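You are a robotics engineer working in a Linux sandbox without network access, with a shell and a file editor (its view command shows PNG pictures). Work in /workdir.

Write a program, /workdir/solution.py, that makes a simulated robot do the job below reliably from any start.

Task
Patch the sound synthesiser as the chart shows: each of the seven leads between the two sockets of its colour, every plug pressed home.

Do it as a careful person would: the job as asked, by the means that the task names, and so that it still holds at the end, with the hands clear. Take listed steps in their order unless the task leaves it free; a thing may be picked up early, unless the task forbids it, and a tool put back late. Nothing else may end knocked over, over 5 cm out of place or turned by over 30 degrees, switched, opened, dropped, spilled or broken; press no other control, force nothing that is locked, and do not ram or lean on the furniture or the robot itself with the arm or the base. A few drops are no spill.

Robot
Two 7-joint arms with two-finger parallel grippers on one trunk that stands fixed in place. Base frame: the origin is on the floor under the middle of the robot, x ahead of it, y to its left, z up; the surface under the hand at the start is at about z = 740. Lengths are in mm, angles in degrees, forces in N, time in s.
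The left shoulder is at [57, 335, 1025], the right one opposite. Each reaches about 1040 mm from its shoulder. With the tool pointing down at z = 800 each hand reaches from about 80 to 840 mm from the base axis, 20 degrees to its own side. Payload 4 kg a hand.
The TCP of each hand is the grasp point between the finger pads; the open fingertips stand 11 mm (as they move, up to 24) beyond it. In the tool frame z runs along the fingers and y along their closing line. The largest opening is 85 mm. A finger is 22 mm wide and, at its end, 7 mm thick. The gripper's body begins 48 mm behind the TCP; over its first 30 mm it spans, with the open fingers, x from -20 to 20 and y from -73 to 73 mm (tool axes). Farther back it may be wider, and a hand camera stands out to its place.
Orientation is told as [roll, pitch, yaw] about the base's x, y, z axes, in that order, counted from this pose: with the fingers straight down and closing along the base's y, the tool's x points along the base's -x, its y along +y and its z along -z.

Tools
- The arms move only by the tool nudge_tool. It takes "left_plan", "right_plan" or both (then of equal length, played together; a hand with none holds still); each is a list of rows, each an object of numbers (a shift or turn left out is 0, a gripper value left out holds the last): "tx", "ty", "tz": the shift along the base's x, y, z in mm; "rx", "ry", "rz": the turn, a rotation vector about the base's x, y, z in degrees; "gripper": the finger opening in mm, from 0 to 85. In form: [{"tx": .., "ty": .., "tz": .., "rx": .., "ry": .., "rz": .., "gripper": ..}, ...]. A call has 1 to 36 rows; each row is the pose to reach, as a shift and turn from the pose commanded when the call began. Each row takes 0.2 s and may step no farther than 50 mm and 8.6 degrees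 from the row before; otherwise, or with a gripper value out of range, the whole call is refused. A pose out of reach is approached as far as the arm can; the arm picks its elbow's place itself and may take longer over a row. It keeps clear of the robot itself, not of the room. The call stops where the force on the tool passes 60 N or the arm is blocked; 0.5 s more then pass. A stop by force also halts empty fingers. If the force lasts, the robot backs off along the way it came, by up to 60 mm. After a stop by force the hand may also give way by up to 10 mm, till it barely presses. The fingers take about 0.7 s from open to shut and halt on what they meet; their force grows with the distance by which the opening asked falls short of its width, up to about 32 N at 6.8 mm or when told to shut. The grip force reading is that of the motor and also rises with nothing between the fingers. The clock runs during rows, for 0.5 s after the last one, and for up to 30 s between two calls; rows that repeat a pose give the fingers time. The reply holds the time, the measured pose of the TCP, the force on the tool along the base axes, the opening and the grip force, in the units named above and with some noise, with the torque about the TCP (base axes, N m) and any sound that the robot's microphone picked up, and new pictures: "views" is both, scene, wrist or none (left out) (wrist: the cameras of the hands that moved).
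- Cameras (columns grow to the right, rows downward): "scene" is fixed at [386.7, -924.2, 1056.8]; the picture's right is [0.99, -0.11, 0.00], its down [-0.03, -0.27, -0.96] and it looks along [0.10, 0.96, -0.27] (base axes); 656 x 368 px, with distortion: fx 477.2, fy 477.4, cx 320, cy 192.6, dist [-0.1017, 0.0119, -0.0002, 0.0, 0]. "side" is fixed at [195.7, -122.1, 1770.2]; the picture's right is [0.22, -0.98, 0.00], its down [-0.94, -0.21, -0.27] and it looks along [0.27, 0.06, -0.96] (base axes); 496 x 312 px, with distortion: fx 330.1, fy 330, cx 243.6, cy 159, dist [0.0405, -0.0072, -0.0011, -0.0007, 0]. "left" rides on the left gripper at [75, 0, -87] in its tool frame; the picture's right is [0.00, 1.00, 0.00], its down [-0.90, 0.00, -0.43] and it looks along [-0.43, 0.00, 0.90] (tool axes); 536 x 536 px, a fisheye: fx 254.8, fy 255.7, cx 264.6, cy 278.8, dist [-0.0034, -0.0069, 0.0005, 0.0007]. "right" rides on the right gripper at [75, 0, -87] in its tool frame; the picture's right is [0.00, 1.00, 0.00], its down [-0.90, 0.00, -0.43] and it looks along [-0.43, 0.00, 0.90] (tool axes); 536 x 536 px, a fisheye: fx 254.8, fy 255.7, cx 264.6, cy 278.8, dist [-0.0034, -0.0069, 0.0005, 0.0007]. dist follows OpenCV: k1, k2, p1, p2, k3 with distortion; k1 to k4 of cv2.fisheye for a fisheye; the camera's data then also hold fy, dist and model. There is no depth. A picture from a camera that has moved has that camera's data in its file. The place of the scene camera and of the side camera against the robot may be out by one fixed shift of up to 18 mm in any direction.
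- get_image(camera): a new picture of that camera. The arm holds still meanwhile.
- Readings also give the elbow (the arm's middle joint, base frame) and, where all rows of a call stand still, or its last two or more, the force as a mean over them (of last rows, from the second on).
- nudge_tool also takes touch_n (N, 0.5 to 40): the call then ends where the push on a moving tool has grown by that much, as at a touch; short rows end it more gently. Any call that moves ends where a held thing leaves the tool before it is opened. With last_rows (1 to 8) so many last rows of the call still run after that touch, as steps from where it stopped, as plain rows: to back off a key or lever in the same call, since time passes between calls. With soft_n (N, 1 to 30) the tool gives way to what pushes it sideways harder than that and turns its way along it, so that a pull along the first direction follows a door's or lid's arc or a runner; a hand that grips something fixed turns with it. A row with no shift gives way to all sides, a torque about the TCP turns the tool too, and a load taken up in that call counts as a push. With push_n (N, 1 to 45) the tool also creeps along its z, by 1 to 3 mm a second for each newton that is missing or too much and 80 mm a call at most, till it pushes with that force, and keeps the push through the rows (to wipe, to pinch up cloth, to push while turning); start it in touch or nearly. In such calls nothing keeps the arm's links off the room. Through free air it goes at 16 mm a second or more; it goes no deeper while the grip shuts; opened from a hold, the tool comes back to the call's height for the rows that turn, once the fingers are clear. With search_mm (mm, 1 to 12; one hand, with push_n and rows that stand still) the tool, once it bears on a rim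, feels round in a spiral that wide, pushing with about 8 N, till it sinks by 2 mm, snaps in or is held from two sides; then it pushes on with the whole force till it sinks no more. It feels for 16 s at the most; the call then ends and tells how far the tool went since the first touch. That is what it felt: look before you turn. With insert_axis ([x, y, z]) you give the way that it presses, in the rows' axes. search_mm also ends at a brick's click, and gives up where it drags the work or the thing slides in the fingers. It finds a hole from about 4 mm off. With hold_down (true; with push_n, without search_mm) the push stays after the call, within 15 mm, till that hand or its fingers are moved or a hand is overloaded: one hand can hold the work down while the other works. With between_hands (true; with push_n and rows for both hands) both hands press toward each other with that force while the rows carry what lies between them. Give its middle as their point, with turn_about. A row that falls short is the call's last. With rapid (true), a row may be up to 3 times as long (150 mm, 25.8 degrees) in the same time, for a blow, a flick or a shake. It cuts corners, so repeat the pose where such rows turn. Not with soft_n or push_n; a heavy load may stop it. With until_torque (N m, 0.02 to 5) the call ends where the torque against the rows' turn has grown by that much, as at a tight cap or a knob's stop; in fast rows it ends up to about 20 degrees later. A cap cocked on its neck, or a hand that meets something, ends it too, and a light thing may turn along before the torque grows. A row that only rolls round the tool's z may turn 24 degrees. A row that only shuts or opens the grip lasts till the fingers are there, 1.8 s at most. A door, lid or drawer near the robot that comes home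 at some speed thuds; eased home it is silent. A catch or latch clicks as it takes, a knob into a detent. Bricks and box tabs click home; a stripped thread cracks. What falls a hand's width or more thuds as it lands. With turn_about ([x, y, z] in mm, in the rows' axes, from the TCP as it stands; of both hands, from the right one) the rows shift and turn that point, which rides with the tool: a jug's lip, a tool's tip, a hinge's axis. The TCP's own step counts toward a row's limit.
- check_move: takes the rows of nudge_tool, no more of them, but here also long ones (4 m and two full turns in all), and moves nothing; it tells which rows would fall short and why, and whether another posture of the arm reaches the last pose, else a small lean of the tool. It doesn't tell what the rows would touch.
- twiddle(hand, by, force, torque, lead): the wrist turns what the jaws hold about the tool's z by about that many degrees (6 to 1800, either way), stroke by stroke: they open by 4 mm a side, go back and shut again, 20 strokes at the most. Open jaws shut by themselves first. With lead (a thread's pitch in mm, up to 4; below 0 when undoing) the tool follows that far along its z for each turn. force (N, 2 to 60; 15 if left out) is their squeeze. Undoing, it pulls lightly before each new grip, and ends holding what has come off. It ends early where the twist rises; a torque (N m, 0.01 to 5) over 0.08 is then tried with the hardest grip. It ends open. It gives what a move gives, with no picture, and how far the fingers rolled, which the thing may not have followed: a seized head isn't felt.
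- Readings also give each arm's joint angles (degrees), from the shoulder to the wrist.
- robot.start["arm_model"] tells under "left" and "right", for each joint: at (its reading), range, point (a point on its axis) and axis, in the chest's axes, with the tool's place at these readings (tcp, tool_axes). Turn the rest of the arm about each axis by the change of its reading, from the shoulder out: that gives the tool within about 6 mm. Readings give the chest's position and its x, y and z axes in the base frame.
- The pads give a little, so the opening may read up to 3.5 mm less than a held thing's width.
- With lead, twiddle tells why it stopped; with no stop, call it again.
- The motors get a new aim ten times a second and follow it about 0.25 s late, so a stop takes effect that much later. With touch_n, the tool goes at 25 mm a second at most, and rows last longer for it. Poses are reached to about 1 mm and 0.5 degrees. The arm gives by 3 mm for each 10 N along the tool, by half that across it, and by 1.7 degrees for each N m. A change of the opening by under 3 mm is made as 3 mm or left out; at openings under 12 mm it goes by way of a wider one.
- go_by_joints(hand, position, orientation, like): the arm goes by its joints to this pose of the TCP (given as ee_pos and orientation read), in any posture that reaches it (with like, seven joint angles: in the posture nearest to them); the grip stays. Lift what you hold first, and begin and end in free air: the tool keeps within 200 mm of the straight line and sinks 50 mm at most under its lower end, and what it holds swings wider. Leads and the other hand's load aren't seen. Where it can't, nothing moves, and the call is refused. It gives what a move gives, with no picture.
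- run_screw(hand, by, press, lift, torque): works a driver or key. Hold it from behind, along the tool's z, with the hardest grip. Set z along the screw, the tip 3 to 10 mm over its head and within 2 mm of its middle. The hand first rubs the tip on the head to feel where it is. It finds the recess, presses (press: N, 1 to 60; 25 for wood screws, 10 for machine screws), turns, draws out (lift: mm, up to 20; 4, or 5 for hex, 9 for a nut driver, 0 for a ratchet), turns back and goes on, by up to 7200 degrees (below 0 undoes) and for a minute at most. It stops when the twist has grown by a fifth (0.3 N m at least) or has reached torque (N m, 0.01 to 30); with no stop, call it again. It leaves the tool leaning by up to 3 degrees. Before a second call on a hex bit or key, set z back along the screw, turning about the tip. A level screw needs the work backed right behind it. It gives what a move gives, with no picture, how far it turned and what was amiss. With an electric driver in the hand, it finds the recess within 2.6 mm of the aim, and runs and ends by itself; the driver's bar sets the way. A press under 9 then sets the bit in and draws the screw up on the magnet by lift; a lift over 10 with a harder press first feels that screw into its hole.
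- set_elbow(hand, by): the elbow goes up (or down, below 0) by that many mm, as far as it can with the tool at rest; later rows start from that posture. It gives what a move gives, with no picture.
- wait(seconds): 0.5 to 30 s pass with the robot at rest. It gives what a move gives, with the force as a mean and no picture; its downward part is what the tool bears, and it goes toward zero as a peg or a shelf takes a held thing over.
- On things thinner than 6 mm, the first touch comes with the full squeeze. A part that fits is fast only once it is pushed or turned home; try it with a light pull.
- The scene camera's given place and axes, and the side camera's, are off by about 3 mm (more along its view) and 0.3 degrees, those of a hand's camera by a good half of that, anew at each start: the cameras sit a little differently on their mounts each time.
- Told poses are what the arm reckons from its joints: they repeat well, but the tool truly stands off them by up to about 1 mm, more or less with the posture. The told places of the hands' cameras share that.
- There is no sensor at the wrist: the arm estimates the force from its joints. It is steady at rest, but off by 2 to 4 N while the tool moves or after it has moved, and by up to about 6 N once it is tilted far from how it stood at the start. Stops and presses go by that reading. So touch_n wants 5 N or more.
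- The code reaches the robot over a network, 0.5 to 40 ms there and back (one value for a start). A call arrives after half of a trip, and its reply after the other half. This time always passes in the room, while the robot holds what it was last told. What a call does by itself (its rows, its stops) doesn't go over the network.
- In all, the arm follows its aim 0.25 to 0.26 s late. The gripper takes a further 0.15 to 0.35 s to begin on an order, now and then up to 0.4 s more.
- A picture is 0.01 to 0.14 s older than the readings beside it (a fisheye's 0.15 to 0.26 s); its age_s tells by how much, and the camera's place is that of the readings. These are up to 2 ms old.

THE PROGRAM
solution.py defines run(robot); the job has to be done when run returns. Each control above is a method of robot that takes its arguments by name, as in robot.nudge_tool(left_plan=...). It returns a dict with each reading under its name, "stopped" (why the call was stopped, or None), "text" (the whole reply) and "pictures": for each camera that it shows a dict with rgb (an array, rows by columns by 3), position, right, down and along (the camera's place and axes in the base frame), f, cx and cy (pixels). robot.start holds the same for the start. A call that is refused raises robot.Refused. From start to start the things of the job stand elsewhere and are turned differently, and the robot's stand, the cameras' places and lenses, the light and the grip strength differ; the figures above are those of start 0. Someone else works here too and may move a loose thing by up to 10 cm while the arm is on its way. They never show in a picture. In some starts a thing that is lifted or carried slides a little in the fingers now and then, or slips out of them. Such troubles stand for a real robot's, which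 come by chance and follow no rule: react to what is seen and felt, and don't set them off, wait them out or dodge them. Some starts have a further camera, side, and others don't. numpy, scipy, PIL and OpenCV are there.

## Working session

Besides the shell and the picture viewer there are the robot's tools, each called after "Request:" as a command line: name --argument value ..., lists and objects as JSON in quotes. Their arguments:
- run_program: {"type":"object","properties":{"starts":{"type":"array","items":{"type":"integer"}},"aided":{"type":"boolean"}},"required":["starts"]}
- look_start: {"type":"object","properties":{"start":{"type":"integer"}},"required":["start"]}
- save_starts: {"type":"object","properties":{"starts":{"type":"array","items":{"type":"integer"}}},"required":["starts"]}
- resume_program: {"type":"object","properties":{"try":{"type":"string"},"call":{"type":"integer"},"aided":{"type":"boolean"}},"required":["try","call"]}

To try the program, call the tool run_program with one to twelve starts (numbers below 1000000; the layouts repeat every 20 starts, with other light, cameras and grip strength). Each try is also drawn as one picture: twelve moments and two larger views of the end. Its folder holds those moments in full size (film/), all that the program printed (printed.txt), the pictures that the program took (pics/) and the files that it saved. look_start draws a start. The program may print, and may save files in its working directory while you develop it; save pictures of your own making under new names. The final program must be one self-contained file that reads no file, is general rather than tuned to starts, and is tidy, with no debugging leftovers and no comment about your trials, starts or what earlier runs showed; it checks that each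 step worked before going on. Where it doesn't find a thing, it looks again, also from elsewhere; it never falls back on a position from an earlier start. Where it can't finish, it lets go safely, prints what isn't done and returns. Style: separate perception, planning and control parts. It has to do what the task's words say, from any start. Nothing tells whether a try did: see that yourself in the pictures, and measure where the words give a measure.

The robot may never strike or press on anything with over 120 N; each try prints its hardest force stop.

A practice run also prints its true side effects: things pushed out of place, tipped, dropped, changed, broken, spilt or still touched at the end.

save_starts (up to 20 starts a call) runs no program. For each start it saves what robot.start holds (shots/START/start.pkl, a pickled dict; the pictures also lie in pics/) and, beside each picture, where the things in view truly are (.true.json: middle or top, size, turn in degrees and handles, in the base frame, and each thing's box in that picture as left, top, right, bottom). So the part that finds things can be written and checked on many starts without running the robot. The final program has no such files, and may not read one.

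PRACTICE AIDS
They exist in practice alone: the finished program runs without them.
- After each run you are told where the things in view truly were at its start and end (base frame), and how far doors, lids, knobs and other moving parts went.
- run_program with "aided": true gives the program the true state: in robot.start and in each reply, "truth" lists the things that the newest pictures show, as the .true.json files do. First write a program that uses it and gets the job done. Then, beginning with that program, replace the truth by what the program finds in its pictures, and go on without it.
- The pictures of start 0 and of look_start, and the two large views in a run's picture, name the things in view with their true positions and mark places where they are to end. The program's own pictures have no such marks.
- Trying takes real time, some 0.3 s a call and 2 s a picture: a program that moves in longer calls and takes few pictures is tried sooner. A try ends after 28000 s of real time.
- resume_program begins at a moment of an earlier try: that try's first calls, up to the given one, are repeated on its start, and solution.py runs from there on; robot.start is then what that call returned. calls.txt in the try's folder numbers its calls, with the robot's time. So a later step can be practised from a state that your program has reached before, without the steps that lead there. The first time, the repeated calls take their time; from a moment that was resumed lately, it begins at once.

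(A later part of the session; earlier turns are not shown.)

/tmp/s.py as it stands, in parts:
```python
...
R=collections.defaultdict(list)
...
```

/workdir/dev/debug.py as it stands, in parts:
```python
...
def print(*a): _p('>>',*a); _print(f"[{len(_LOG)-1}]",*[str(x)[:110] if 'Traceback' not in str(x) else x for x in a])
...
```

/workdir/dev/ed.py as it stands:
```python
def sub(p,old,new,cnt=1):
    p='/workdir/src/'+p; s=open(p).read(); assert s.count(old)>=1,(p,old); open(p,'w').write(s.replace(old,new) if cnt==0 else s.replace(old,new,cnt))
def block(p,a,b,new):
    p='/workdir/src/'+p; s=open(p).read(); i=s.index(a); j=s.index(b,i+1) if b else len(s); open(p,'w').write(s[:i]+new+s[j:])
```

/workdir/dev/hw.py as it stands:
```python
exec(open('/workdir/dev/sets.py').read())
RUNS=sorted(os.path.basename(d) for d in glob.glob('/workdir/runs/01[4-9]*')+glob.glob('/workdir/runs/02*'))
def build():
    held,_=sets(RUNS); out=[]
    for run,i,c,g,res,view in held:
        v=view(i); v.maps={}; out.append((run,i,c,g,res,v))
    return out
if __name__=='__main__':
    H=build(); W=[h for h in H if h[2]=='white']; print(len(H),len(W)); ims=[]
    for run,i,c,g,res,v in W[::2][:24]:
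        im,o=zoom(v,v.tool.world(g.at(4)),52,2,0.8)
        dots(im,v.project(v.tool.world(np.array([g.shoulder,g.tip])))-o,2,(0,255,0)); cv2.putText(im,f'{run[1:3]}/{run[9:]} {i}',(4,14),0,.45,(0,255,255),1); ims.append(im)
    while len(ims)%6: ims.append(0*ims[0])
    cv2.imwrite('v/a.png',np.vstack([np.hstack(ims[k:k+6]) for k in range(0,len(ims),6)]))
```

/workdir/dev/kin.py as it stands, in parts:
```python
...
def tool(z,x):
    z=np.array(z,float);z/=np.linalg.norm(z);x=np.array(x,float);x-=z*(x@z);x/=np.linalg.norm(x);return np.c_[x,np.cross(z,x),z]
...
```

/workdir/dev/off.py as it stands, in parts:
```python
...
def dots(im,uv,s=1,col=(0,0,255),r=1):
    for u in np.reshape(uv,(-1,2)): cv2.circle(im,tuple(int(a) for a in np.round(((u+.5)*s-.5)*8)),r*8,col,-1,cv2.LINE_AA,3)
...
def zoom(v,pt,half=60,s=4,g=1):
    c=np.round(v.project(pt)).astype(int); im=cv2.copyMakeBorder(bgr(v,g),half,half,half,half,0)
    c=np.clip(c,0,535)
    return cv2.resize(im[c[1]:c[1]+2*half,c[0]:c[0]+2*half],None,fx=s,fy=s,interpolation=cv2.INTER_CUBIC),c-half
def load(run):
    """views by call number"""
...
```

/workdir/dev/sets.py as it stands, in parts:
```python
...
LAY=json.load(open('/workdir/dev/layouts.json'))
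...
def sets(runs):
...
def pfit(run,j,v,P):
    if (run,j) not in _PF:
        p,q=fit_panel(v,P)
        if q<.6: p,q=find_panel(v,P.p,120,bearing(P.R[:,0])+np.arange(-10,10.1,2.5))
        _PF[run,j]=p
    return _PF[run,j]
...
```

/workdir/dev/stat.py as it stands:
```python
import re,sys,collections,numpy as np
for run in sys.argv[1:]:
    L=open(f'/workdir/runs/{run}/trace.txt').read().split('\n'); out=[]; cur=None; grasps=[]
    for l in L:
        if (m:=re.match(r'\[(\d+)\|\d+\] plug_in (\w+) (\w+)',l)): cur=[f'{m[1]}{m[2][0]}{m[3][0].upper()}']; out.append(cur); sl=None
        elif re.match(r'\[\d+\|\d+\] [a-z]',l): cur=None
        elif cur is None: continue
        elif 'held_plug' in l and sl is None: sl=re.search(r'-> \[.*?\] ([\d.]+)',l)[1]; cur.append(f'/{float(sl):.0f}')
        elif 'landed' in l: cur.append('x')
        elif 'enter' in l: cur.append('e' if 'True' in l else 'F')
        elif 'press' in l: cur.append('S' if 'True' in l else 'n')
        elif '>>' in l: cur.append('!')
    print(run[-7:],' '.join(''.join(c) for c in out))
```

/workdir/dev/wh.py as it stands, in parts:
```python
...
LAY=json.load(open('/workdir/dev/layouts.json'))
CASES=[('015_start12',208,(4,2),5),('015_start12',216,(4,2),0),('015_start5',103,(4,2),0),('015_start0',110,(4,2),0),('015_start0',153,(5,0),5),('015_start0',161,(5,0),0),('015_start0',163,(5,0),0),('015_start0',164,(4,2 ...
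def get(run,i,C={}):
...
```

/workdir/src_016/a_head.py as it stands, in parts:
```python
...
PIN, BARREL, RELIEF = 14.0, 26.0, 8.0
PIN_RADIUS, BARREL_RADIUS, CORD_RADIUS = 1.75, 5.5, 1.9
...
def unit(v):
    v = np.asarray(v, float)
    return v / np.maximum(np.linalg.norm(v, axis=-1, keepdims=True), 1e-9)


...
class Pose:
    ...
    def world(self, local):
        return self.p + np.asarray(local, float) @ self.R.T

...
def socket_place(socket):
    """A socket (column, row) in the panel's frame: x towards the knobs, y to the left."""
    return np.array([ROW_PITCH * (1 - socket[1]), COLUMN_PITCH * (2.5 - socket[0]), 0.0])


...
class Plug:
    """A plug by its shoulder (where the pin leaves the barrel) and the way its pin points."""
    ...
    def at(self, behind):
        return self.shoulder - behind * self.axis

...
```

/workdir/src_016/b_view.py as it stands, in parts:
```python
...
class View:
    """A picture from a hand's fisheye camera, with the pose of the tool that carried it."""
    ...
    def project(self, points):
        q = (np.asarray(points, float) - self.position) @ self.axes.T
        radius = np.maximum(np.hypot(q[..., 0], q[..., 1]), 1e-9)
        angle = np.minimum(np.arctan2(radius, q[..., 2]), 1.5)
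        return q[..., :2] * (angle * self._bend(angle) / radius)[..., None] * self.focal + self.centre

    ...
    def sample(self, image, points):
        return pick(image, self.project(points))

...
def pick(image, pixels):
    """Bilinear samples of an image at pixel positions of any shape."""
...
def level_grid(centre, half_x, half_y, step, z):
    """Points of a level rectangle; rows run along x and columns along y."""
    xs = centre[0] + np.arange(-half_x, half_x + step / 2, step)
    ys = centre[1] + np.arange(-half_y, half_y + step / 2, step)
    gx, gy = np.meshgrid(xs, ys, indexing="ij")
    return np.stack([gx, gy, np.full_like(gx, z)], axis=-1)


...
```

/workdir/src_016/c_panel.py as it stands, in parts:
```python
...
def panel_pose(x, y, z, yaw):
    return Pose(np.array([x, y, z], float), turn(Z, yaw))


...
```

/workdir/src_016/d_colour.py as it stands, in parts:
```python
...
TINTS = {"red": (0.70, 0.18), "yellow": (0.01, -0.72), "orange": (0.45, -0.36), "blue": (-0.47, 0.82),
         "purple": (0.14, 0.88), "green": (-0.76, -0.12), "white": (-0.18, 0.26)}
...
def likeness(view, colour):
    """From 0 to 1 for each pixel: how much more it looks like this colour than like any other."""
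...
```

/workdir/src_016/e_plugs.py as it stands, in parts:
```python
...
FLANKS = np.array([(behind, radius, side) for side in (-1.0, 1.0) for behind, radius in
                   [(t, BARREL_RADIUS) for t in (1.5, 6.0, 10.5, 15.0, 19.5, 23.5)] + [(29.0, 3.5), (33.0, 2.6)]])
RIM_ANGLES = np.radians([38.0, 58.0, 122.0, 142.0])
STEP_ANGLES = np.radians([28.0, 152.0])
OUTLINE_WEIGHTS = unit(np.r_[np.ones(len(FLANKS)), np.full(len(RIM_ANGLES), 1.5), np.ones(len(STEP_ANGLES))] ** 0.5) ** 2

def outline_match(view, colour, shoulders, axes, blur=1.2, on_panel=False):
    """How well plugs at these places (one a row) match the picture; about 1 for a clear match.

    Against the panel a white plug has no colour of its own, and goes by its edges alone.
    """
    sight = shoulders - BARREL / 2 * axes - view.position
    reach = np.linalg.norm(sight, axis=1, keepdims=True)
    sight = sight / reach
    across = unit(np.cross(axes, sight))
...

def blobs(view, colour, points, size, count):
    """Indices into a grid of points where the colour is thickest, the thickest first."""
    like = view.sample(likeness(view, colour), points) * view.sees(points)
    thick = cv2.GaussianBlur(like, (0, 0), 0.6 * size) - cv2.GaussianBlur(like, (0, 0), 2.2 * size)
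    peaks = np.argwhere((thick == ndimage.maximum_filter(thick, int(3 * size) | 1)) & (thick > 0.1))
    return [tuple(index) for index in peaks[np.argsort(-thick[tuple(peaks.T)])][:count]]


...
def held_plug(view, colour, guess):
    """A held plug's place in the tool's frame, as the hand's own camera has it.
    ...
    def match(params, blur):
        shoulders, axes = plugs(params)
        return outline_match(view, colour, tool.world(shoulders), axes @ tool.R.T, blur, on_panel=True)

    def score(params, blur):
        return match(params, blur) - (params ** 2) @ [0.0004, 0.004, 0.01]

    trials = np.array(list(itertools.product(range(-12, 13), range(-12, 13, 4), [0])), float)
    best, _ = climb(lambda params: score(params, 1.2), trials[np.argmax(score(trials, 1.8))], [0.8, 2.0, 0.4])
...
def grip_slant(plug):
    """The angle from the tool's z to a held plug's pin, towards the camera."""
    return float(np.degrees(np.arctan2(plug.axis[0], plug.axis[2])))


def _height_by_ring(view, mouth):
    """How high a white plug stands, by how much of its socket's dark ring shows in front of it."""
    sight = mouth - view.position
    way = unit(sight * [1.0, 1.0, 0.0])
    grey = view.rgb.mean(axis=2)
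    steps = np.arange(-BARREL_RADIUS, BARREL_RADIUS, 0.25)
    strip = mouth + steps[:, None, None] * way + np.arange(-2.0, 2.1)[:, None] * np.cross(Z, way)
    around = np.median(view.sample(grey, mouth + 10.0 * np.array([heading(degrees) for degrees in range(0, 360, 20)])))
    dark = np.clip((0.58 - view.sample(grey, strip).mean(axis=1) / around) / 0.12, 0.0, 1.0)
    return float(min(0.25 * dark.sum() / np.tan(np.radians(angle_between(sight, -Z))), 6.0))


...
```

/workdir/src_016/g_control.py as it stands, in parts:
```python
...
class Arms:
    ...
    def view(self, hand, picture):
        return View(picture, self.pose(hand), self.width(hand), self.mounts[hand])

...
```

View /workdir/v/a.png

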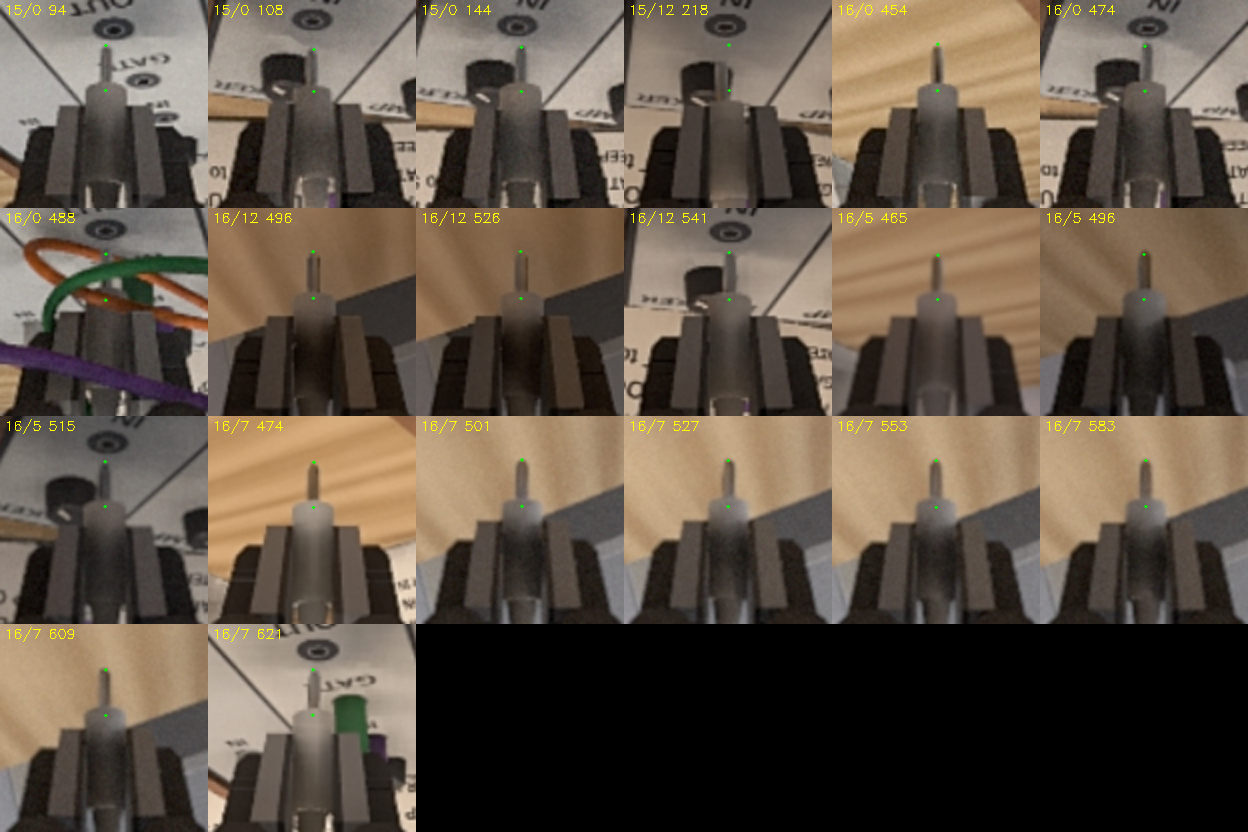

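```bash
cd /workdir && cat > dev/hw2.py <<'E'
exec(open('/workdir/dev/hw.py').read().replace("__name__=='__main__'","0"))
if not os.path.exists('/tmp/H.pkl'):
    H=build(); pickle.dump([(r,i,c,(g.shoulder,g.axis),res,{k:x for k,x in v.__dict__.items() if k!='tool'},(v.tool.p,v.tool.R)) for r,i,c,g,res,v in H],open('/tmp/H.pkl','wb'))
H=[]
for r,i,c,g,res,d,t in pickle.load(open('/tmp/H.pkl','rb')):
    v=View.__new__(View); v.__dict__=d; v.tool=Pose(*t); H.append((r,i,c,Plug(*g),res,v))
def frame(view,shoulders,axes,blur):
    sight = shoulders - BARREL / 2 * axes - view.position
    reach = np.linalg.norm(sight, axis=1, keepdims=True)
    sight = sight / reach
    across = unit(np.cross(axes, sight))
    lengthwise = np.cross(sight, across)
    depthwise = np.cross(across, axes) * np.where((axes * sight).sum(axis=1, keepdims=True) > 0, -1.0, 1.0)
    return [v[:, None] for v in (shoulders, axes, across, lengthwise, depthwise, blur * reach / view.focal[0])]
def pale(view,colour,shoulders,axes,blur=1.2,on_panel=True,parts=False):
    shoulders,axes,across,lengthwise,depthwise,gap=frame(view,shoulders,axes,blur)
    def edge(points,outward):
        c=np.linalg.norm(view.sample(view.log,points-gap*outward)-view.sample(view.log,points+gap*outward),axis=-1)
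        return c/(c+K)
    def flanks(ahead,r):
        p=shoulders+np.array(ahead)[:,None]*axes
        return np.minimum(*[edge(p+s*r*across,s*across) for s in(-1,1)]).mean(axis=1) if MIN else np.mean([edge(p+s*r*across,s*across) for s in(-1,1)],axis=0).mean(axis=1)
    rim=edge(shoulders+BARREL_RADIUS*(np.cos(RIM_ANGLES)[:,None]*across+np.sin(RIM_ANGLES)[:,None]*depthwise),lengthwise).mean(axis=1)
    tip=edge(shoulders+PIN*axes+np.array([[-.6],[.6]])*across,lengthwise).mean(axis=1)
    F=np.array([flanks([3.5,6,8.5,11,12.5],PIN_RADIUS),flanks([16.5,19],PIN_RADIUS),flanks([-2,-5],PIN_RADIUS),tip,rim,flanks([-.5,-2],BARREL_RADIUS),flanks([4,7],BARREL_RADIUS)])
    return F if parts else np.array(WT)@F
K=0.3;MIN=True; WT=[1,-.4,-.4,.4,.6,.2,-.2]
if __name__=='__main__':
    ref={}
    for r,i,c,g,res,v in H:
        ref[r,i]=(res-g.shoulder)@g.axis if c!='white' else 0.
    ref['015_start12',218]=-4.
    S=np.arange(-10,10.1,.5)
    def prof(K_,MIN_):
        global K,MIN; K,MIN=K_,MIN_; out=[]
        for r,i,c,g,res,v in H:
            base=g.shoulder*[1,0,1]+ref[r,i]*g.axis+res[1]*Y*(c!='white')
            out.append(np.array([pale(v,c,v.tool.world(base+S[:,None]*g.axis+dy*Y),np.tile(v.tool.R@g.axis,(len(S),1)),parts=True) for dy in(-.8,-.4,0,.4,.8)]))
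        return np.array(out)
    Wm=np.array([h[2]=='white' for h in H])
    for K_ in(.2,.4):
      for M in(True,False):
        P=prof(K_,M)
        for wt in([1,-.4,-.4,.4,.6,.2,-.2],[1,-.4,-.4,.4,.6,0,0],[1,-.3,0,.3,.5,0,0],[1,-.5,-.5,.5,.5,0,-.3],[1,0,0,.5,.5,0,0],[1,-.3,-.3,.3,.3,0,0],[1,-.3,0,.5,.8,0,-.3]):
            V=np.einsum('k,ndks->nds',wt,P).max(axis=1); e=S[V.argmax(axis=1)]
            margin=V[:,np.abs(S)<=1.5].max(axis=1)-V[:,np.abs(S)>=3].max(axis=1)
            print(K_,M,wt,'white bad',(np.abs(e[Wm])>1.5).sum(),'med',np.median(e[Wm]),'margin',np.percentile(margin[Wm],[0,10,50]),'| col bad',(np.abs(e[~Wm])>1.5).sum(),np.median(e[~Wm]),'score',np.percentile(V[Wm].max(axis=1),[0,10,50]))
E
python3 dev/hw2.py
```

```text
0.2 True [1, -0.4, -0.4, 0.4, 0.6, 0.2, -0.2] white bad 4 med -0.5 margin [-0.21  0.13  0.58] | col bad 3 0.0 score [1.07 1.22 1.34]
0.2 True [1, -0.4, -0.4, 0.4, 0.6, 0, 0] white bad 4 med -0.5 margin [-0.23  0.11  0.54] | col bad 6 0.0 score [1.05 1.14 1.24]
0.2 True [1, -0.3, 0, 0.3, 0.5, 0, 0] white bad 4 med -0.5 margin [-0.19  0.09  0.42] | col bad 5 0.0 score [0.95 1.13 1.22]
0.2 True [1, -0.5, -0.5, 0.5, 0.5, 0, -0.3] white bad 3 med -0.5 margin [-0.28  0.09  0.6 ] | col bad 6 0.0 score [0.9  1.04 1.2 ]
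0.2 True [1, 0, 0, 0.5, 0.5, 0, 0] white bad 5 med -0.5 margin [-0.16  0.06  0.41] | col bad 5 0.0 score [1.08 1.29 1.4 ]
0.2 True [1, -0.3, -0.3, 0.3, 0.3, 0, 0] white bad 4 med -0.5 margin [-0.17  0.07  0.41] | col bad 6 0.0 score [0.8  0.93 1.02]
0.2 True [1, -0.3, 0, 0.5, 0.8, 0, -0.3] white bad 4 med -0.5 margin [-0.26  0.09  0.56] | col bad 4 0.0 score [1.27 1.37 1.52]
0.2 False [1, -0.4, -0.4, 0.4, 0.6, 0.2, -0.2] white bad 4 med -0.5 margin [-0.2   0.12  0.59] | col bad 1 0.0 score [1.04 1.21 1.31]
0.2 False [1, -0.4, -0.4, 0.4, 0.6, 0, 0] white bad 4 med -0.5 margin [-0.2   0.08  0.56] | col bad 4 0.0 score [1.04 1.12 1.22]
0.2 False [1, -0.3, 0, 0.3, 0.5, 0, 0] white bad 4 med -0.5 margin [-0.17  0.09  0.42] | col bad 3 0.0 score [1.1  1.14 1.24]
0.2 False [1, -0.5, -0.5, 0.5, 0.5, 0, -0.3] white bad 4 med -0.5 margin [-0.26  0.06  0.6 ] | col bad 7 0.0 score [0.82 0.99 1.14]
0.2 False [1, 0, 0, 0.5, 0.5, 0, 0] white bad 5 med -0.5 margin [-0.15  0.03  0.39] | col bad 5 0.0 score [1.23 1.32 1.43]
0.2 False [1, -0.3, -0.3, 0.3, 0.3, 0, 0] white bad 4 med -0.5 margin [-0.15  0.06  0.41] | col bad 6 0.0 score [0.81 0.92 1.01]
0.2 False [1, -0.3, 0, 0.5, 0.8, 0, -0.3] white bad 5 med -0.5 margin [-0.25  0.09  0.57] | col bad 6 0.0 score [1.32 1.36 1.51]
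0.4 True [1, -0.4, -0.4, 0.4, 0.6, 0.2, -0.2] white bad 3 med -0.5 margin [-0.2   0.11  0.47] | col bad 3 0.0 score [0.87 0.93 1.04]
0.4 True [1, -0.4, -0.4, 0.4, 0.6, 0, 0] white bad 4 med -0.5 margin [-0.23  0.09  0.45] | col bad 7 0.0 score [0.76 0.88 0.98]
0.4 True [1, -0.3, 0, 0.3, 0.5, 0, 0] white bad 4 med -0.5 margin [-0.19  0.07  0.35] | col bad 6 0.0 score [0.68 0.86 0.95]
0.4 True [1, -0.5, -0.5, 0.5, 0.5, 0, -0.3] white bad 4 med -0.5 margin [-0.27  0.06  0.47] | col bad 6 0.0 score [0.74 0.82 0.97]
0.4 True [1, 0, 0, 0.5, 0.5, 0, 0] white bad 5 med -0.5 margin [-0.18  0.03  0.36] | col bad 8 0.0 score [0.76 0.96 1.09]
0.4 True [1, -0.3, -0.3, 0.3, 0.3, 0, 0] white bad 4 med -0.5 margin [-0.17  0.05  0.32] | col bad 6 0.0 score [0.56 0.71 0.82]
0.4 True [1, -0.3, 0, 0.5, 0.8, 0, -0.3] white bad 4 med -0.5 margin [-0.26  0.04  0.49] | col bad 7 0.0 score [0.91 1.06 1.19]
0.4 False [1, -0.4, -0.4, 0.4, 0.6, 0.2, -0.2] white bad 3 med -0.5 margin [-0.2   0.11  0.51] | col bad 1 0.0 score [0.86 0.95 1.06]
0.4 False [1, -0.4, -0.4, 0.4, 0.6, 0, 0] white bad 4 med -0.5 margin [-0.2   0.07  0.49] | col bad 3 0.0 score [0.83 0.89 0.99]
0.4 False [1, -0.3, 0, 0.3, 0.5, 0, 0] white bad 5 med -0.5 margin [-0.17  0.08  0.38] | col bad 3 0.0 score [0.82 0.89 0.99]
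0.4 False [1, -0.5, -0.5, 0.5, 0.5, 0, -0.3] white bad 4 med -0.5 margin [-0.27  0.05  0.49] | col bad 7 0.0 score [0.69 0.81 0.95]
0.4 False [1, 0, 0, 0.5, 0.5, 0, 0] white bad 5 med -0.5 margin [-0.16  0.02  0.36] | col bad 7 0.0 score [0.91 1.   1.13]
0.4 False [1, -0.3, -0.3, 0.3, 0.3, 0, 0] white bad 4 med -0.5 margin [-0.15  0.06  0.35] | col bad 6 0.0 score [0.65 0.71 0.83]
0.4 False [1, -0.3, 0, 0.5, 0.8, 0, -0.3] white bad 5 med -0.5 margin [-0.26  0.07  0.48] | col bad 6 0.0 score [0.98 1.07 1.22]
```

```bash
cd /workdir && cat > dev/hw3.py <<'E'
exec(open('/workdir/dev/hw2.py').read().replace("if __name__=='__main__':\n    ref","if 0:\n    ref"))
K,MIN=0.4,False; S=np.arange(-10,10.1,.5); ims=[]
for r,i,c,g,res,v in H:
    base=g.shoulder*[1,0,1]+((res-g.shoulder)@g.axis*g.axis+res[1]*Y)*(c!='white')
    V=np.array([pale(v,c,v.tool.world(base+S[:,None]*g.axis+dy*Y),np.tile(v.tool.R@g.axis,(len(S),1))) for dy in(-.8,-.4,0,.4,.8)])
    d,k=np.unravel_index(V.argmax(),V.shape)
    if abs(S[k])>(1.2 if c=='white' else 1.5):
        p=Plug(base+S[k]*g.axis+(d-2)*.4*Y,g.axis); im,o=zoom(v,v.tool.world(g.at(4)),52,3,0.8)
        dots(im,v.project(v.tool.world(np.array([p.shoulder,p.tip])))-o,3,(0,255,0)); cv2.putText(im,f'{r[1:3]}/{r[9:]} {i} {S[k]} {V.max():.2f}',(4,14),0,.45,(0,255,255),1); ims.append(im)
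while len(ims)%4: ims.append(0*ims[0])
cv2.imwrite('v/a.png',np.vstack([np.hstack(ims[k:k+4]) for k in range(0,len(ims),4)]))
E
python3 dev/hw3.py
```

```text
(no output)
```

View /workdir/v/a.png

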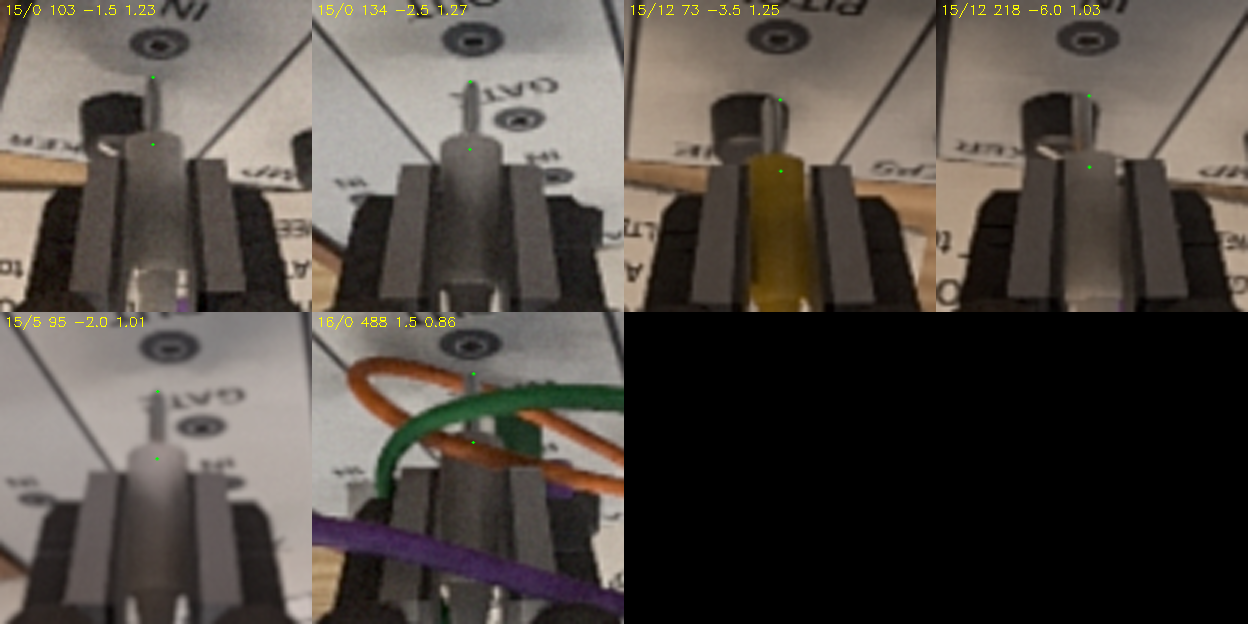

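```bash
cd /workdir && cat > /tmp/e.py <<'E'
exec(open('/workdir/dev/ed.py').read())
block('e_plugs.py','def outline_match(','def blobs(','''class Silhouettes:
    """Plugs at many trial places (one a row), with the directions in which a view has their edges."""

    def __init__(self, view, shoulders, axes, blur):
        sight = shoulders - BARREL / 2 * axes - view.position
        reach = np.linalg.norm(sight, axis=1, keepdims=True)
        across = unit(np.cross(axes, sight))
        facing = np.where((axes * sight).sum(axis=1, keepdims=True) > 0, -1.0, 1.0)
        self.view, self.shoulders, self.axes, self.across = view, shoulders[:, None], axes[:, None], across[:, None]
        self.lengthwise = np.cross(sight / reach, across)[:, None]
        self.depthwise = (facing * np.cross(across, axes))[:, None]
        self.gap = (blur * reach / view.focal[0])[:, None]

    def along(self, ahead, aside=0.0):
        """Points so far ahead of the shoulder, and so far beside the axis."""
        return self.shoulders + np.reshape(ahead, (-1, 1)) * self.axes + np.reshape(aside, (-1, 1)) * self.across

    def rim(self, angles, way):
        return BARREL_RADIUS * (np.cos(angles)[:, None] * self.across + way * np.sin(angles)[:, None] * self.depthwise)

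    def astride(self, edges, outward):
        """The pixels just inside and just outside these edges."""
        return self.view.project(edges - self.gap * outward), self.view.project(edges + self.gap * outward)

    def contrast(self, inner, outer):
        return np.linalg.norm(pick(self.view.log, inner) - pick(self.view.log, outer), axis=-1)


def outline_match(view, colour, shoulders, axes, blur=1.2):
    """How well plugs at these places (one a row) match the picture; about 1 for a clear match."""
    plugs, like = Silhouettes(view, shoulders, axes, blur), likeness(view, colour)
    behind, radius, side = FLANKS.T
    edges = np.concatenate([plugs.along(-behind, radius * side),
                            plugs.shoulders + plugs.rim(RIM_ANGLES, 1.0),
                            plugs.along(0.5 - BARREL) + plugs.rim(STEP_ANGLES, -1.0)], axis=1)
    outward = np.concatenate([side[:, None] * plugs.across,
                              np.repeat(plugs.lengthwise, len(RIM_ANGLES), axis=1),
                              unit(np.sign(np.cos(STEP_ANGLES))[:, None] * plugs.across - plugs.lengthwise)], axis=1)
    inner, outer = plugs.astride(edges, outward)
    outline = 0.45 * (pick(like, inner) - pick(like, outer)) + 0.3 * np.tanh(plugs.contrast(inner, outer) / 0.6)
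    filled = view.sample(like, plugs.along([-3.0, -9.0, -15.0, -21.0, -28.0, -35.0]))
    pin = plugs.along([5.0, 8.0, 11.0])
    pin_shows = np.minimum(*[plugs.contrast(view.project(pin), view.project(pin + s * (PIN_RADIUS + 1.5 * plugs.gap) * plugs.across))
                             for s in (-1.0, 1.0)])
    beside_pin = view.sample(like, np.concatenate([pin + s * 4.0 * plugs.across for s in (-1.0, 1.0)], axis=1))
    return (outline @ OUTLINE_WEIGHTS + 0.3 * filled.mean(axis=1)
            + 0.08 * np.tanh(pin_shows / 0.4).mean(axis=1) - 0.15 * beside_pin.mean(axis=1))


def pin_match(view, shoulders, axes, blur):
    """Like outline_match, but for plugs near the camera, and by the edges of pin and shoulder alone."""
    plugs = Silhouettes(view, shoulders, axes, blur)

    def edge(points, outward):
        contrast = plugs.contrast(*plugs.astride(points, outward))
        return (contrast / (contrast + 0.4)).mean(axis=1)

    def flanks(ahead, radius):
        return sum(edge(plugs.along(ahead, side * radius), side * plugs.across) for side in (-1.0, 1.0)) / 2

    present = (flanks([3.5, 6.0, 8.5, 11.0, 12.5], PIN_RADIUS) + 0.2 * flanks([-0.5, -2.0], BARREL_RADIUS)
               + 0.4 * edge(plugs.along(PIN, [-0.6, 0.6]), plugs.lengthwise)
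               + 0.6 * edge(plugs.shoulders + plugs.rim(RIM_ANGLES, 1.0), plugs.lengthwise))
    stray = 0.8 * flanks([-5.0, -2.0, PIN + 2.5, PIN + 5.0], PIN_RADIUS) + 0.2 * flanks([4.0, 7.0], BARREL_RADIUS)
    return 0.65 * (present - stray)


''')
sub('e_plugs.py','''        shoulders, axes = plugs(params)
        return outline_match(view, colour, tool.world(shoulders), axes @ tool.R.T, blur, on_panel=True)
''','''        shoulders, axes = plugs(params)
        shoulders, axes = tool.world(shoulders), axes @ tool.R.T
        by_pin = pin_match(view, shoulders, axes, blur)
        if colour == "white":  # against the panel it has no colour of its own
            return by_pin
        return SHARE * by_pin + (1 - SHARE) * outline_match(view, colour, shoulders, axes, blur)
''')
E
python3 /tmp/e.py; cat > dev/hw4.py <<'E'
exec(open('/workdir/dev/hw2.py').read().replace("if __name__=='__main__':\n    ref","if 0:\n    ref"))
for SHARE in (0,.5,1):
    E=[];Sc=[];Wd=[]
    for r,i,c,g,res,v in H:
        if c=='white' and SHARE: continue
        p=held_plug(v,c,g)
        if c=='white': Wd.append(f"{(p.shoulder-g.shoulder)@g.axis:.1f}/{grip_slant(p)-grip_slant(g):.0f}/{p.score:.2f}"); continue
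        Sc.append(p.score)
        t=[np.array(x['centre']) for x in v.truth or [] if x['name']==c+' plug']
        if not t: continue
        q=v.tool.world(p.at(10)); t=min(t,key=lambda x:np.linalg.norm(x-q))
        if np.linalg.norm(t-q)>8: continue
        s=unit(q-v.position); a=v.tool.R[:,1]; l=np.cross(s,a); E.append([(q-t)@l,(q-t)@a,(q-t)@s])
    E=np.array(E); print(SHARE,len(E),'mean',E.mean(0),'sd',E.std(0),'score',np.percentile(Sc,[0,2,10,50]),*Wd)
E
python3 dev/hw4.py
```

```text
0 108 mean [ 0.04  0.22 -0.17] sd [0.51 0.74 1.8 ] score [0.59 0.6  0.74 0.85] -0.5/-2/0.85 -1.3/0/0.81 -0.3/0/0.86 -2.3/-2/0.85 0.3/-1/0.88 -0.2/0/0.80 -5.2/-0/0.79 -1.8/-0/0.67 -0.4/-1/0.85 0.4/-0/0.90 0.4/-0/0.78 -0.5/-1/0.61 3.7/0/0.57 -0.4/0/0.77 -0.7/-0/0.64 -0.7/0/0.63 -0.6/0/0.60 -0.7/-0/0.66 -0.3/-0/0.80 -0.0/1/0.65 -0.5/0/0.68 -0.7/0/0.67 0.4/0/0.68 -1.0/-0/0.70 -0.7/-0/0.74 -0.0/-1/0.65 -0.9/-0/0.72 0.1/-1/0.68 -0.2/-1/0.72 -0.3/-1/0.70 0.2/-0/0.68 -0.1/-0/0.70 -0.0/-1/0.70 -0.2/-0/0.65 -0.2/-0/0.72 -0.1/-0/0.72 0.2/0/0.73 0.6/-0/0.71 -0.8/-1/0.65
0.5 108 mean [-0.01  0.05 -0.17] sd [0.47 0.7  1.79] score [0.6  0.64 0.7  0.8 ]
1 108 mean [-0.11  0.02 -0.14] sd [0.57 0.67 1.81] score [0.57 0.6  0.66 0.77]
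```

```bash
cd /workdir && python3 dev/stat.py 016_start0 016_start5 016_start7 016_start12 && cat > /tmp/e.py <<'E'
exec(open('/workdir/dev/ed.py').read())
sub('e_plugs.py','''        if colour == "white":  # against the panel it has no colour of its own
            return by_pin
        return SHARE * by_pin + (1 - SHARE) * outline_match(view, colour, shoulders, axes, blur)
''','''        if colour == "white":  # against the panel it has no colour of its own
            return by_pin
        return (by_pin + outline_match(view, colour, shoulders, axes, blur)) / 2
''')
sub('e_plugs.py','''        return match(params, blur) - (params ** 2) @ [0.0004, 0.004, 0.01]
''','''        return match(params, blur) - 0.015 * np.abs(params[:, 0]) - (params[:, 1:] ** 2) @ [0.004, 0.01]
''')
sub('e_plugs.py','''def _height_by_ring(''','''def cord_near(view, mouth):
    """How much of the panel about a socket, in square mm, is hidden by coloured cords."""
    way = unit((mouth - view.position) * [1.0, 1.0, 0.0])
    patch = level_grid((6.0, 0.0), 15.0, 8.0, 1.0, 0.0)
    points = mouth + patch[..., :1] * way + patch[..., 1:2] * np.cross(Z, way)
    like = np.max([view.sample(likeness(view, colour), points) for colour in TINTS if colour != "white"], axis=0)
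    return float((like > 0.6).sum())


def _height_by_ring(''')
E
python3 /tmp/e.py; cat > dev/cn.py <<'E'
exec(open('/workdir/dev/sets.py').read())
RUNS=sorted(os.path.basename(d) for d in glob.glob('/workdir/runs/01[4-9]*'))
for run in RUNS:
    log,view=load(run); P=panel_pose(*LAY[str(int(run.split('start')[1])%20)]['panel']); out=[]; s=None
    for l in open(f'/workdir/runs/{run}/trace.txt'):
        if (m:=re.match(r'\[\d+\|\d+\] plug_in (\w+) \w+ (\(.*\))',l)): s=ast.literal_eval(m[2]); c=m[1]
        if s and (m:=re.match(r'\[(\d+)\|\d+\] +aim',l)):
            v=view(int(m[1])); p=pfit(run,int(m[1]),v,P); out.append(f"{m[1]}{c[0]}{s[0]}{s[1]}:{cord_near(v,p.world(socket_place(s))):.0f}"); s=None
    print(run,*out)
E
python3 dev/cn.py
```

```text
_start0 46rR!/35ennS 74rL/35xenS 140yR/41eS 149yL/35eS 204oR/36enS 222oL/34enS 276bL/34eS 287bR/37eS 341pR/35xenS 364pL/34eS 411gR/34eS 421gL/34eS 472wR/36eS 482wL/39xeS
_start5 55rR/36eS 65rL/38eS 113yR/38eS 122yL/37eS 173oR! 193oR/35eS 203oL/46xxxnenn 280bL/35enS 297bR/36eS 343pR/35xeS 358pL/35enS 418gR/37eS 428gL/39eS 513wR/36eS 524wL/35eS
_start7 46rR/34eS 56rL/37eS 117yR/40xxxnF! 157yR/39xxenS 186yL/34xenS 251oR/46eS 261oL/34eS 307bL/35eS 316bR/35eS 368pR/36eS 378pL/38eS 425gR/37eS 436gL/37eS 609wR/38eS 619wL/36!
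start12 51rR/37eS 62rL/39eS 114yR/35eS 125yL/35eS 179oR/40ennnn! 212oL/39eS 266bL/35eS 275bR/35xeS 332pR/34xenS 355pL/35eS 421gR/35xxenS 448gL/34eS 539wR/39eS 550wL/35enS
014_start0 195y11:0 215y20:0 263o21:0 309o21:0 318o30:0 389b01:0 412b31:0 444p32:0 461p40:31 511g12:0 549g12:0 560g41:0
014_start12 34r00:0 43r10:0 51r10:0 58r10:0 67r10:0 74r10:0 81r10:0 89r10:0 96r10:0 103r10:0 112r10:0 121r10:0 130r10:0 139r10:0 148r10:0 155r10:0 162r10:0 170r10:0 177r10:0 185r10:0 192r10:0 199r10:0 206r10:0 213r10:0 220r10:0 229r10:0 237r10:0
014_start5 37r00:0 52r10:0 60r10:0 67r10:0 75r10:0 82r10:0 91r10:0 99r10:0 107r10:0 114r10:0 121r10:0 129r10:0 138r10:0 145r10:0 153r10:0 160r10:0 169r10:0 176r10:0 183r10:0 191r10:0 200r10:0 207r10:0 214r10:0 221r10:0 228r10:0 236r10:0 245r10:0
014_start7 34r00:0 49r10:0 57r10:0 64r10:0 71r10:0 78r10:0 86r10:0 93r10:0 101r10:0 109r10:0 116r10:0 123r10:0 130r10:0 137r10:0 144r10:0 151r10:0 158r10:0 165r10:0 172r10:0 181r10:0 190r10:0 199r10:0 206r10:0 213r10:0 222r10:0 229r10:0 236r10:0
015_start0 40y11:0 51y20:0 94w42:0 103w50:0 134w42:0 144w50:0
015_start12 54y11:0 73y20:0 120y11:0 129y20:0 201w42:0
015_start5 44y11:0 53y20:0 95w42:0
015_start7
016_start0 49r10:0 78r00:0 142y20:0 151y11:0 206o30:0 224o21:0 278b01:0 289b31:0 343p40:0 366p32:0 413g41:203 423g12:0 474w50:0 484w42:32
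016_start12 53r10:0 64r00:0 116y20:0 127y11:0 181o30:97 214o21:0 268b01:0 277b31:66 334p40:0 357p32:0 423g41:0 450g12:0 541w50:0 552w42:109
016_start5 57r10:0 67r00:0 115y20:0 124y11:0 195o30:0 205o21:0 282b01:0 299b31:0 345p40:0 360p32:0 420g41:0 430g12:0 515w50:0 526w42:0
016_start7 48r10:0 58r00:0 119y20:0 159y20:0 188y11:0 253o30:0 263o21:0 309b01:0 318b31:0 370p40:0 380p32:0 427g41:0 438g12:0 611w50:0
```

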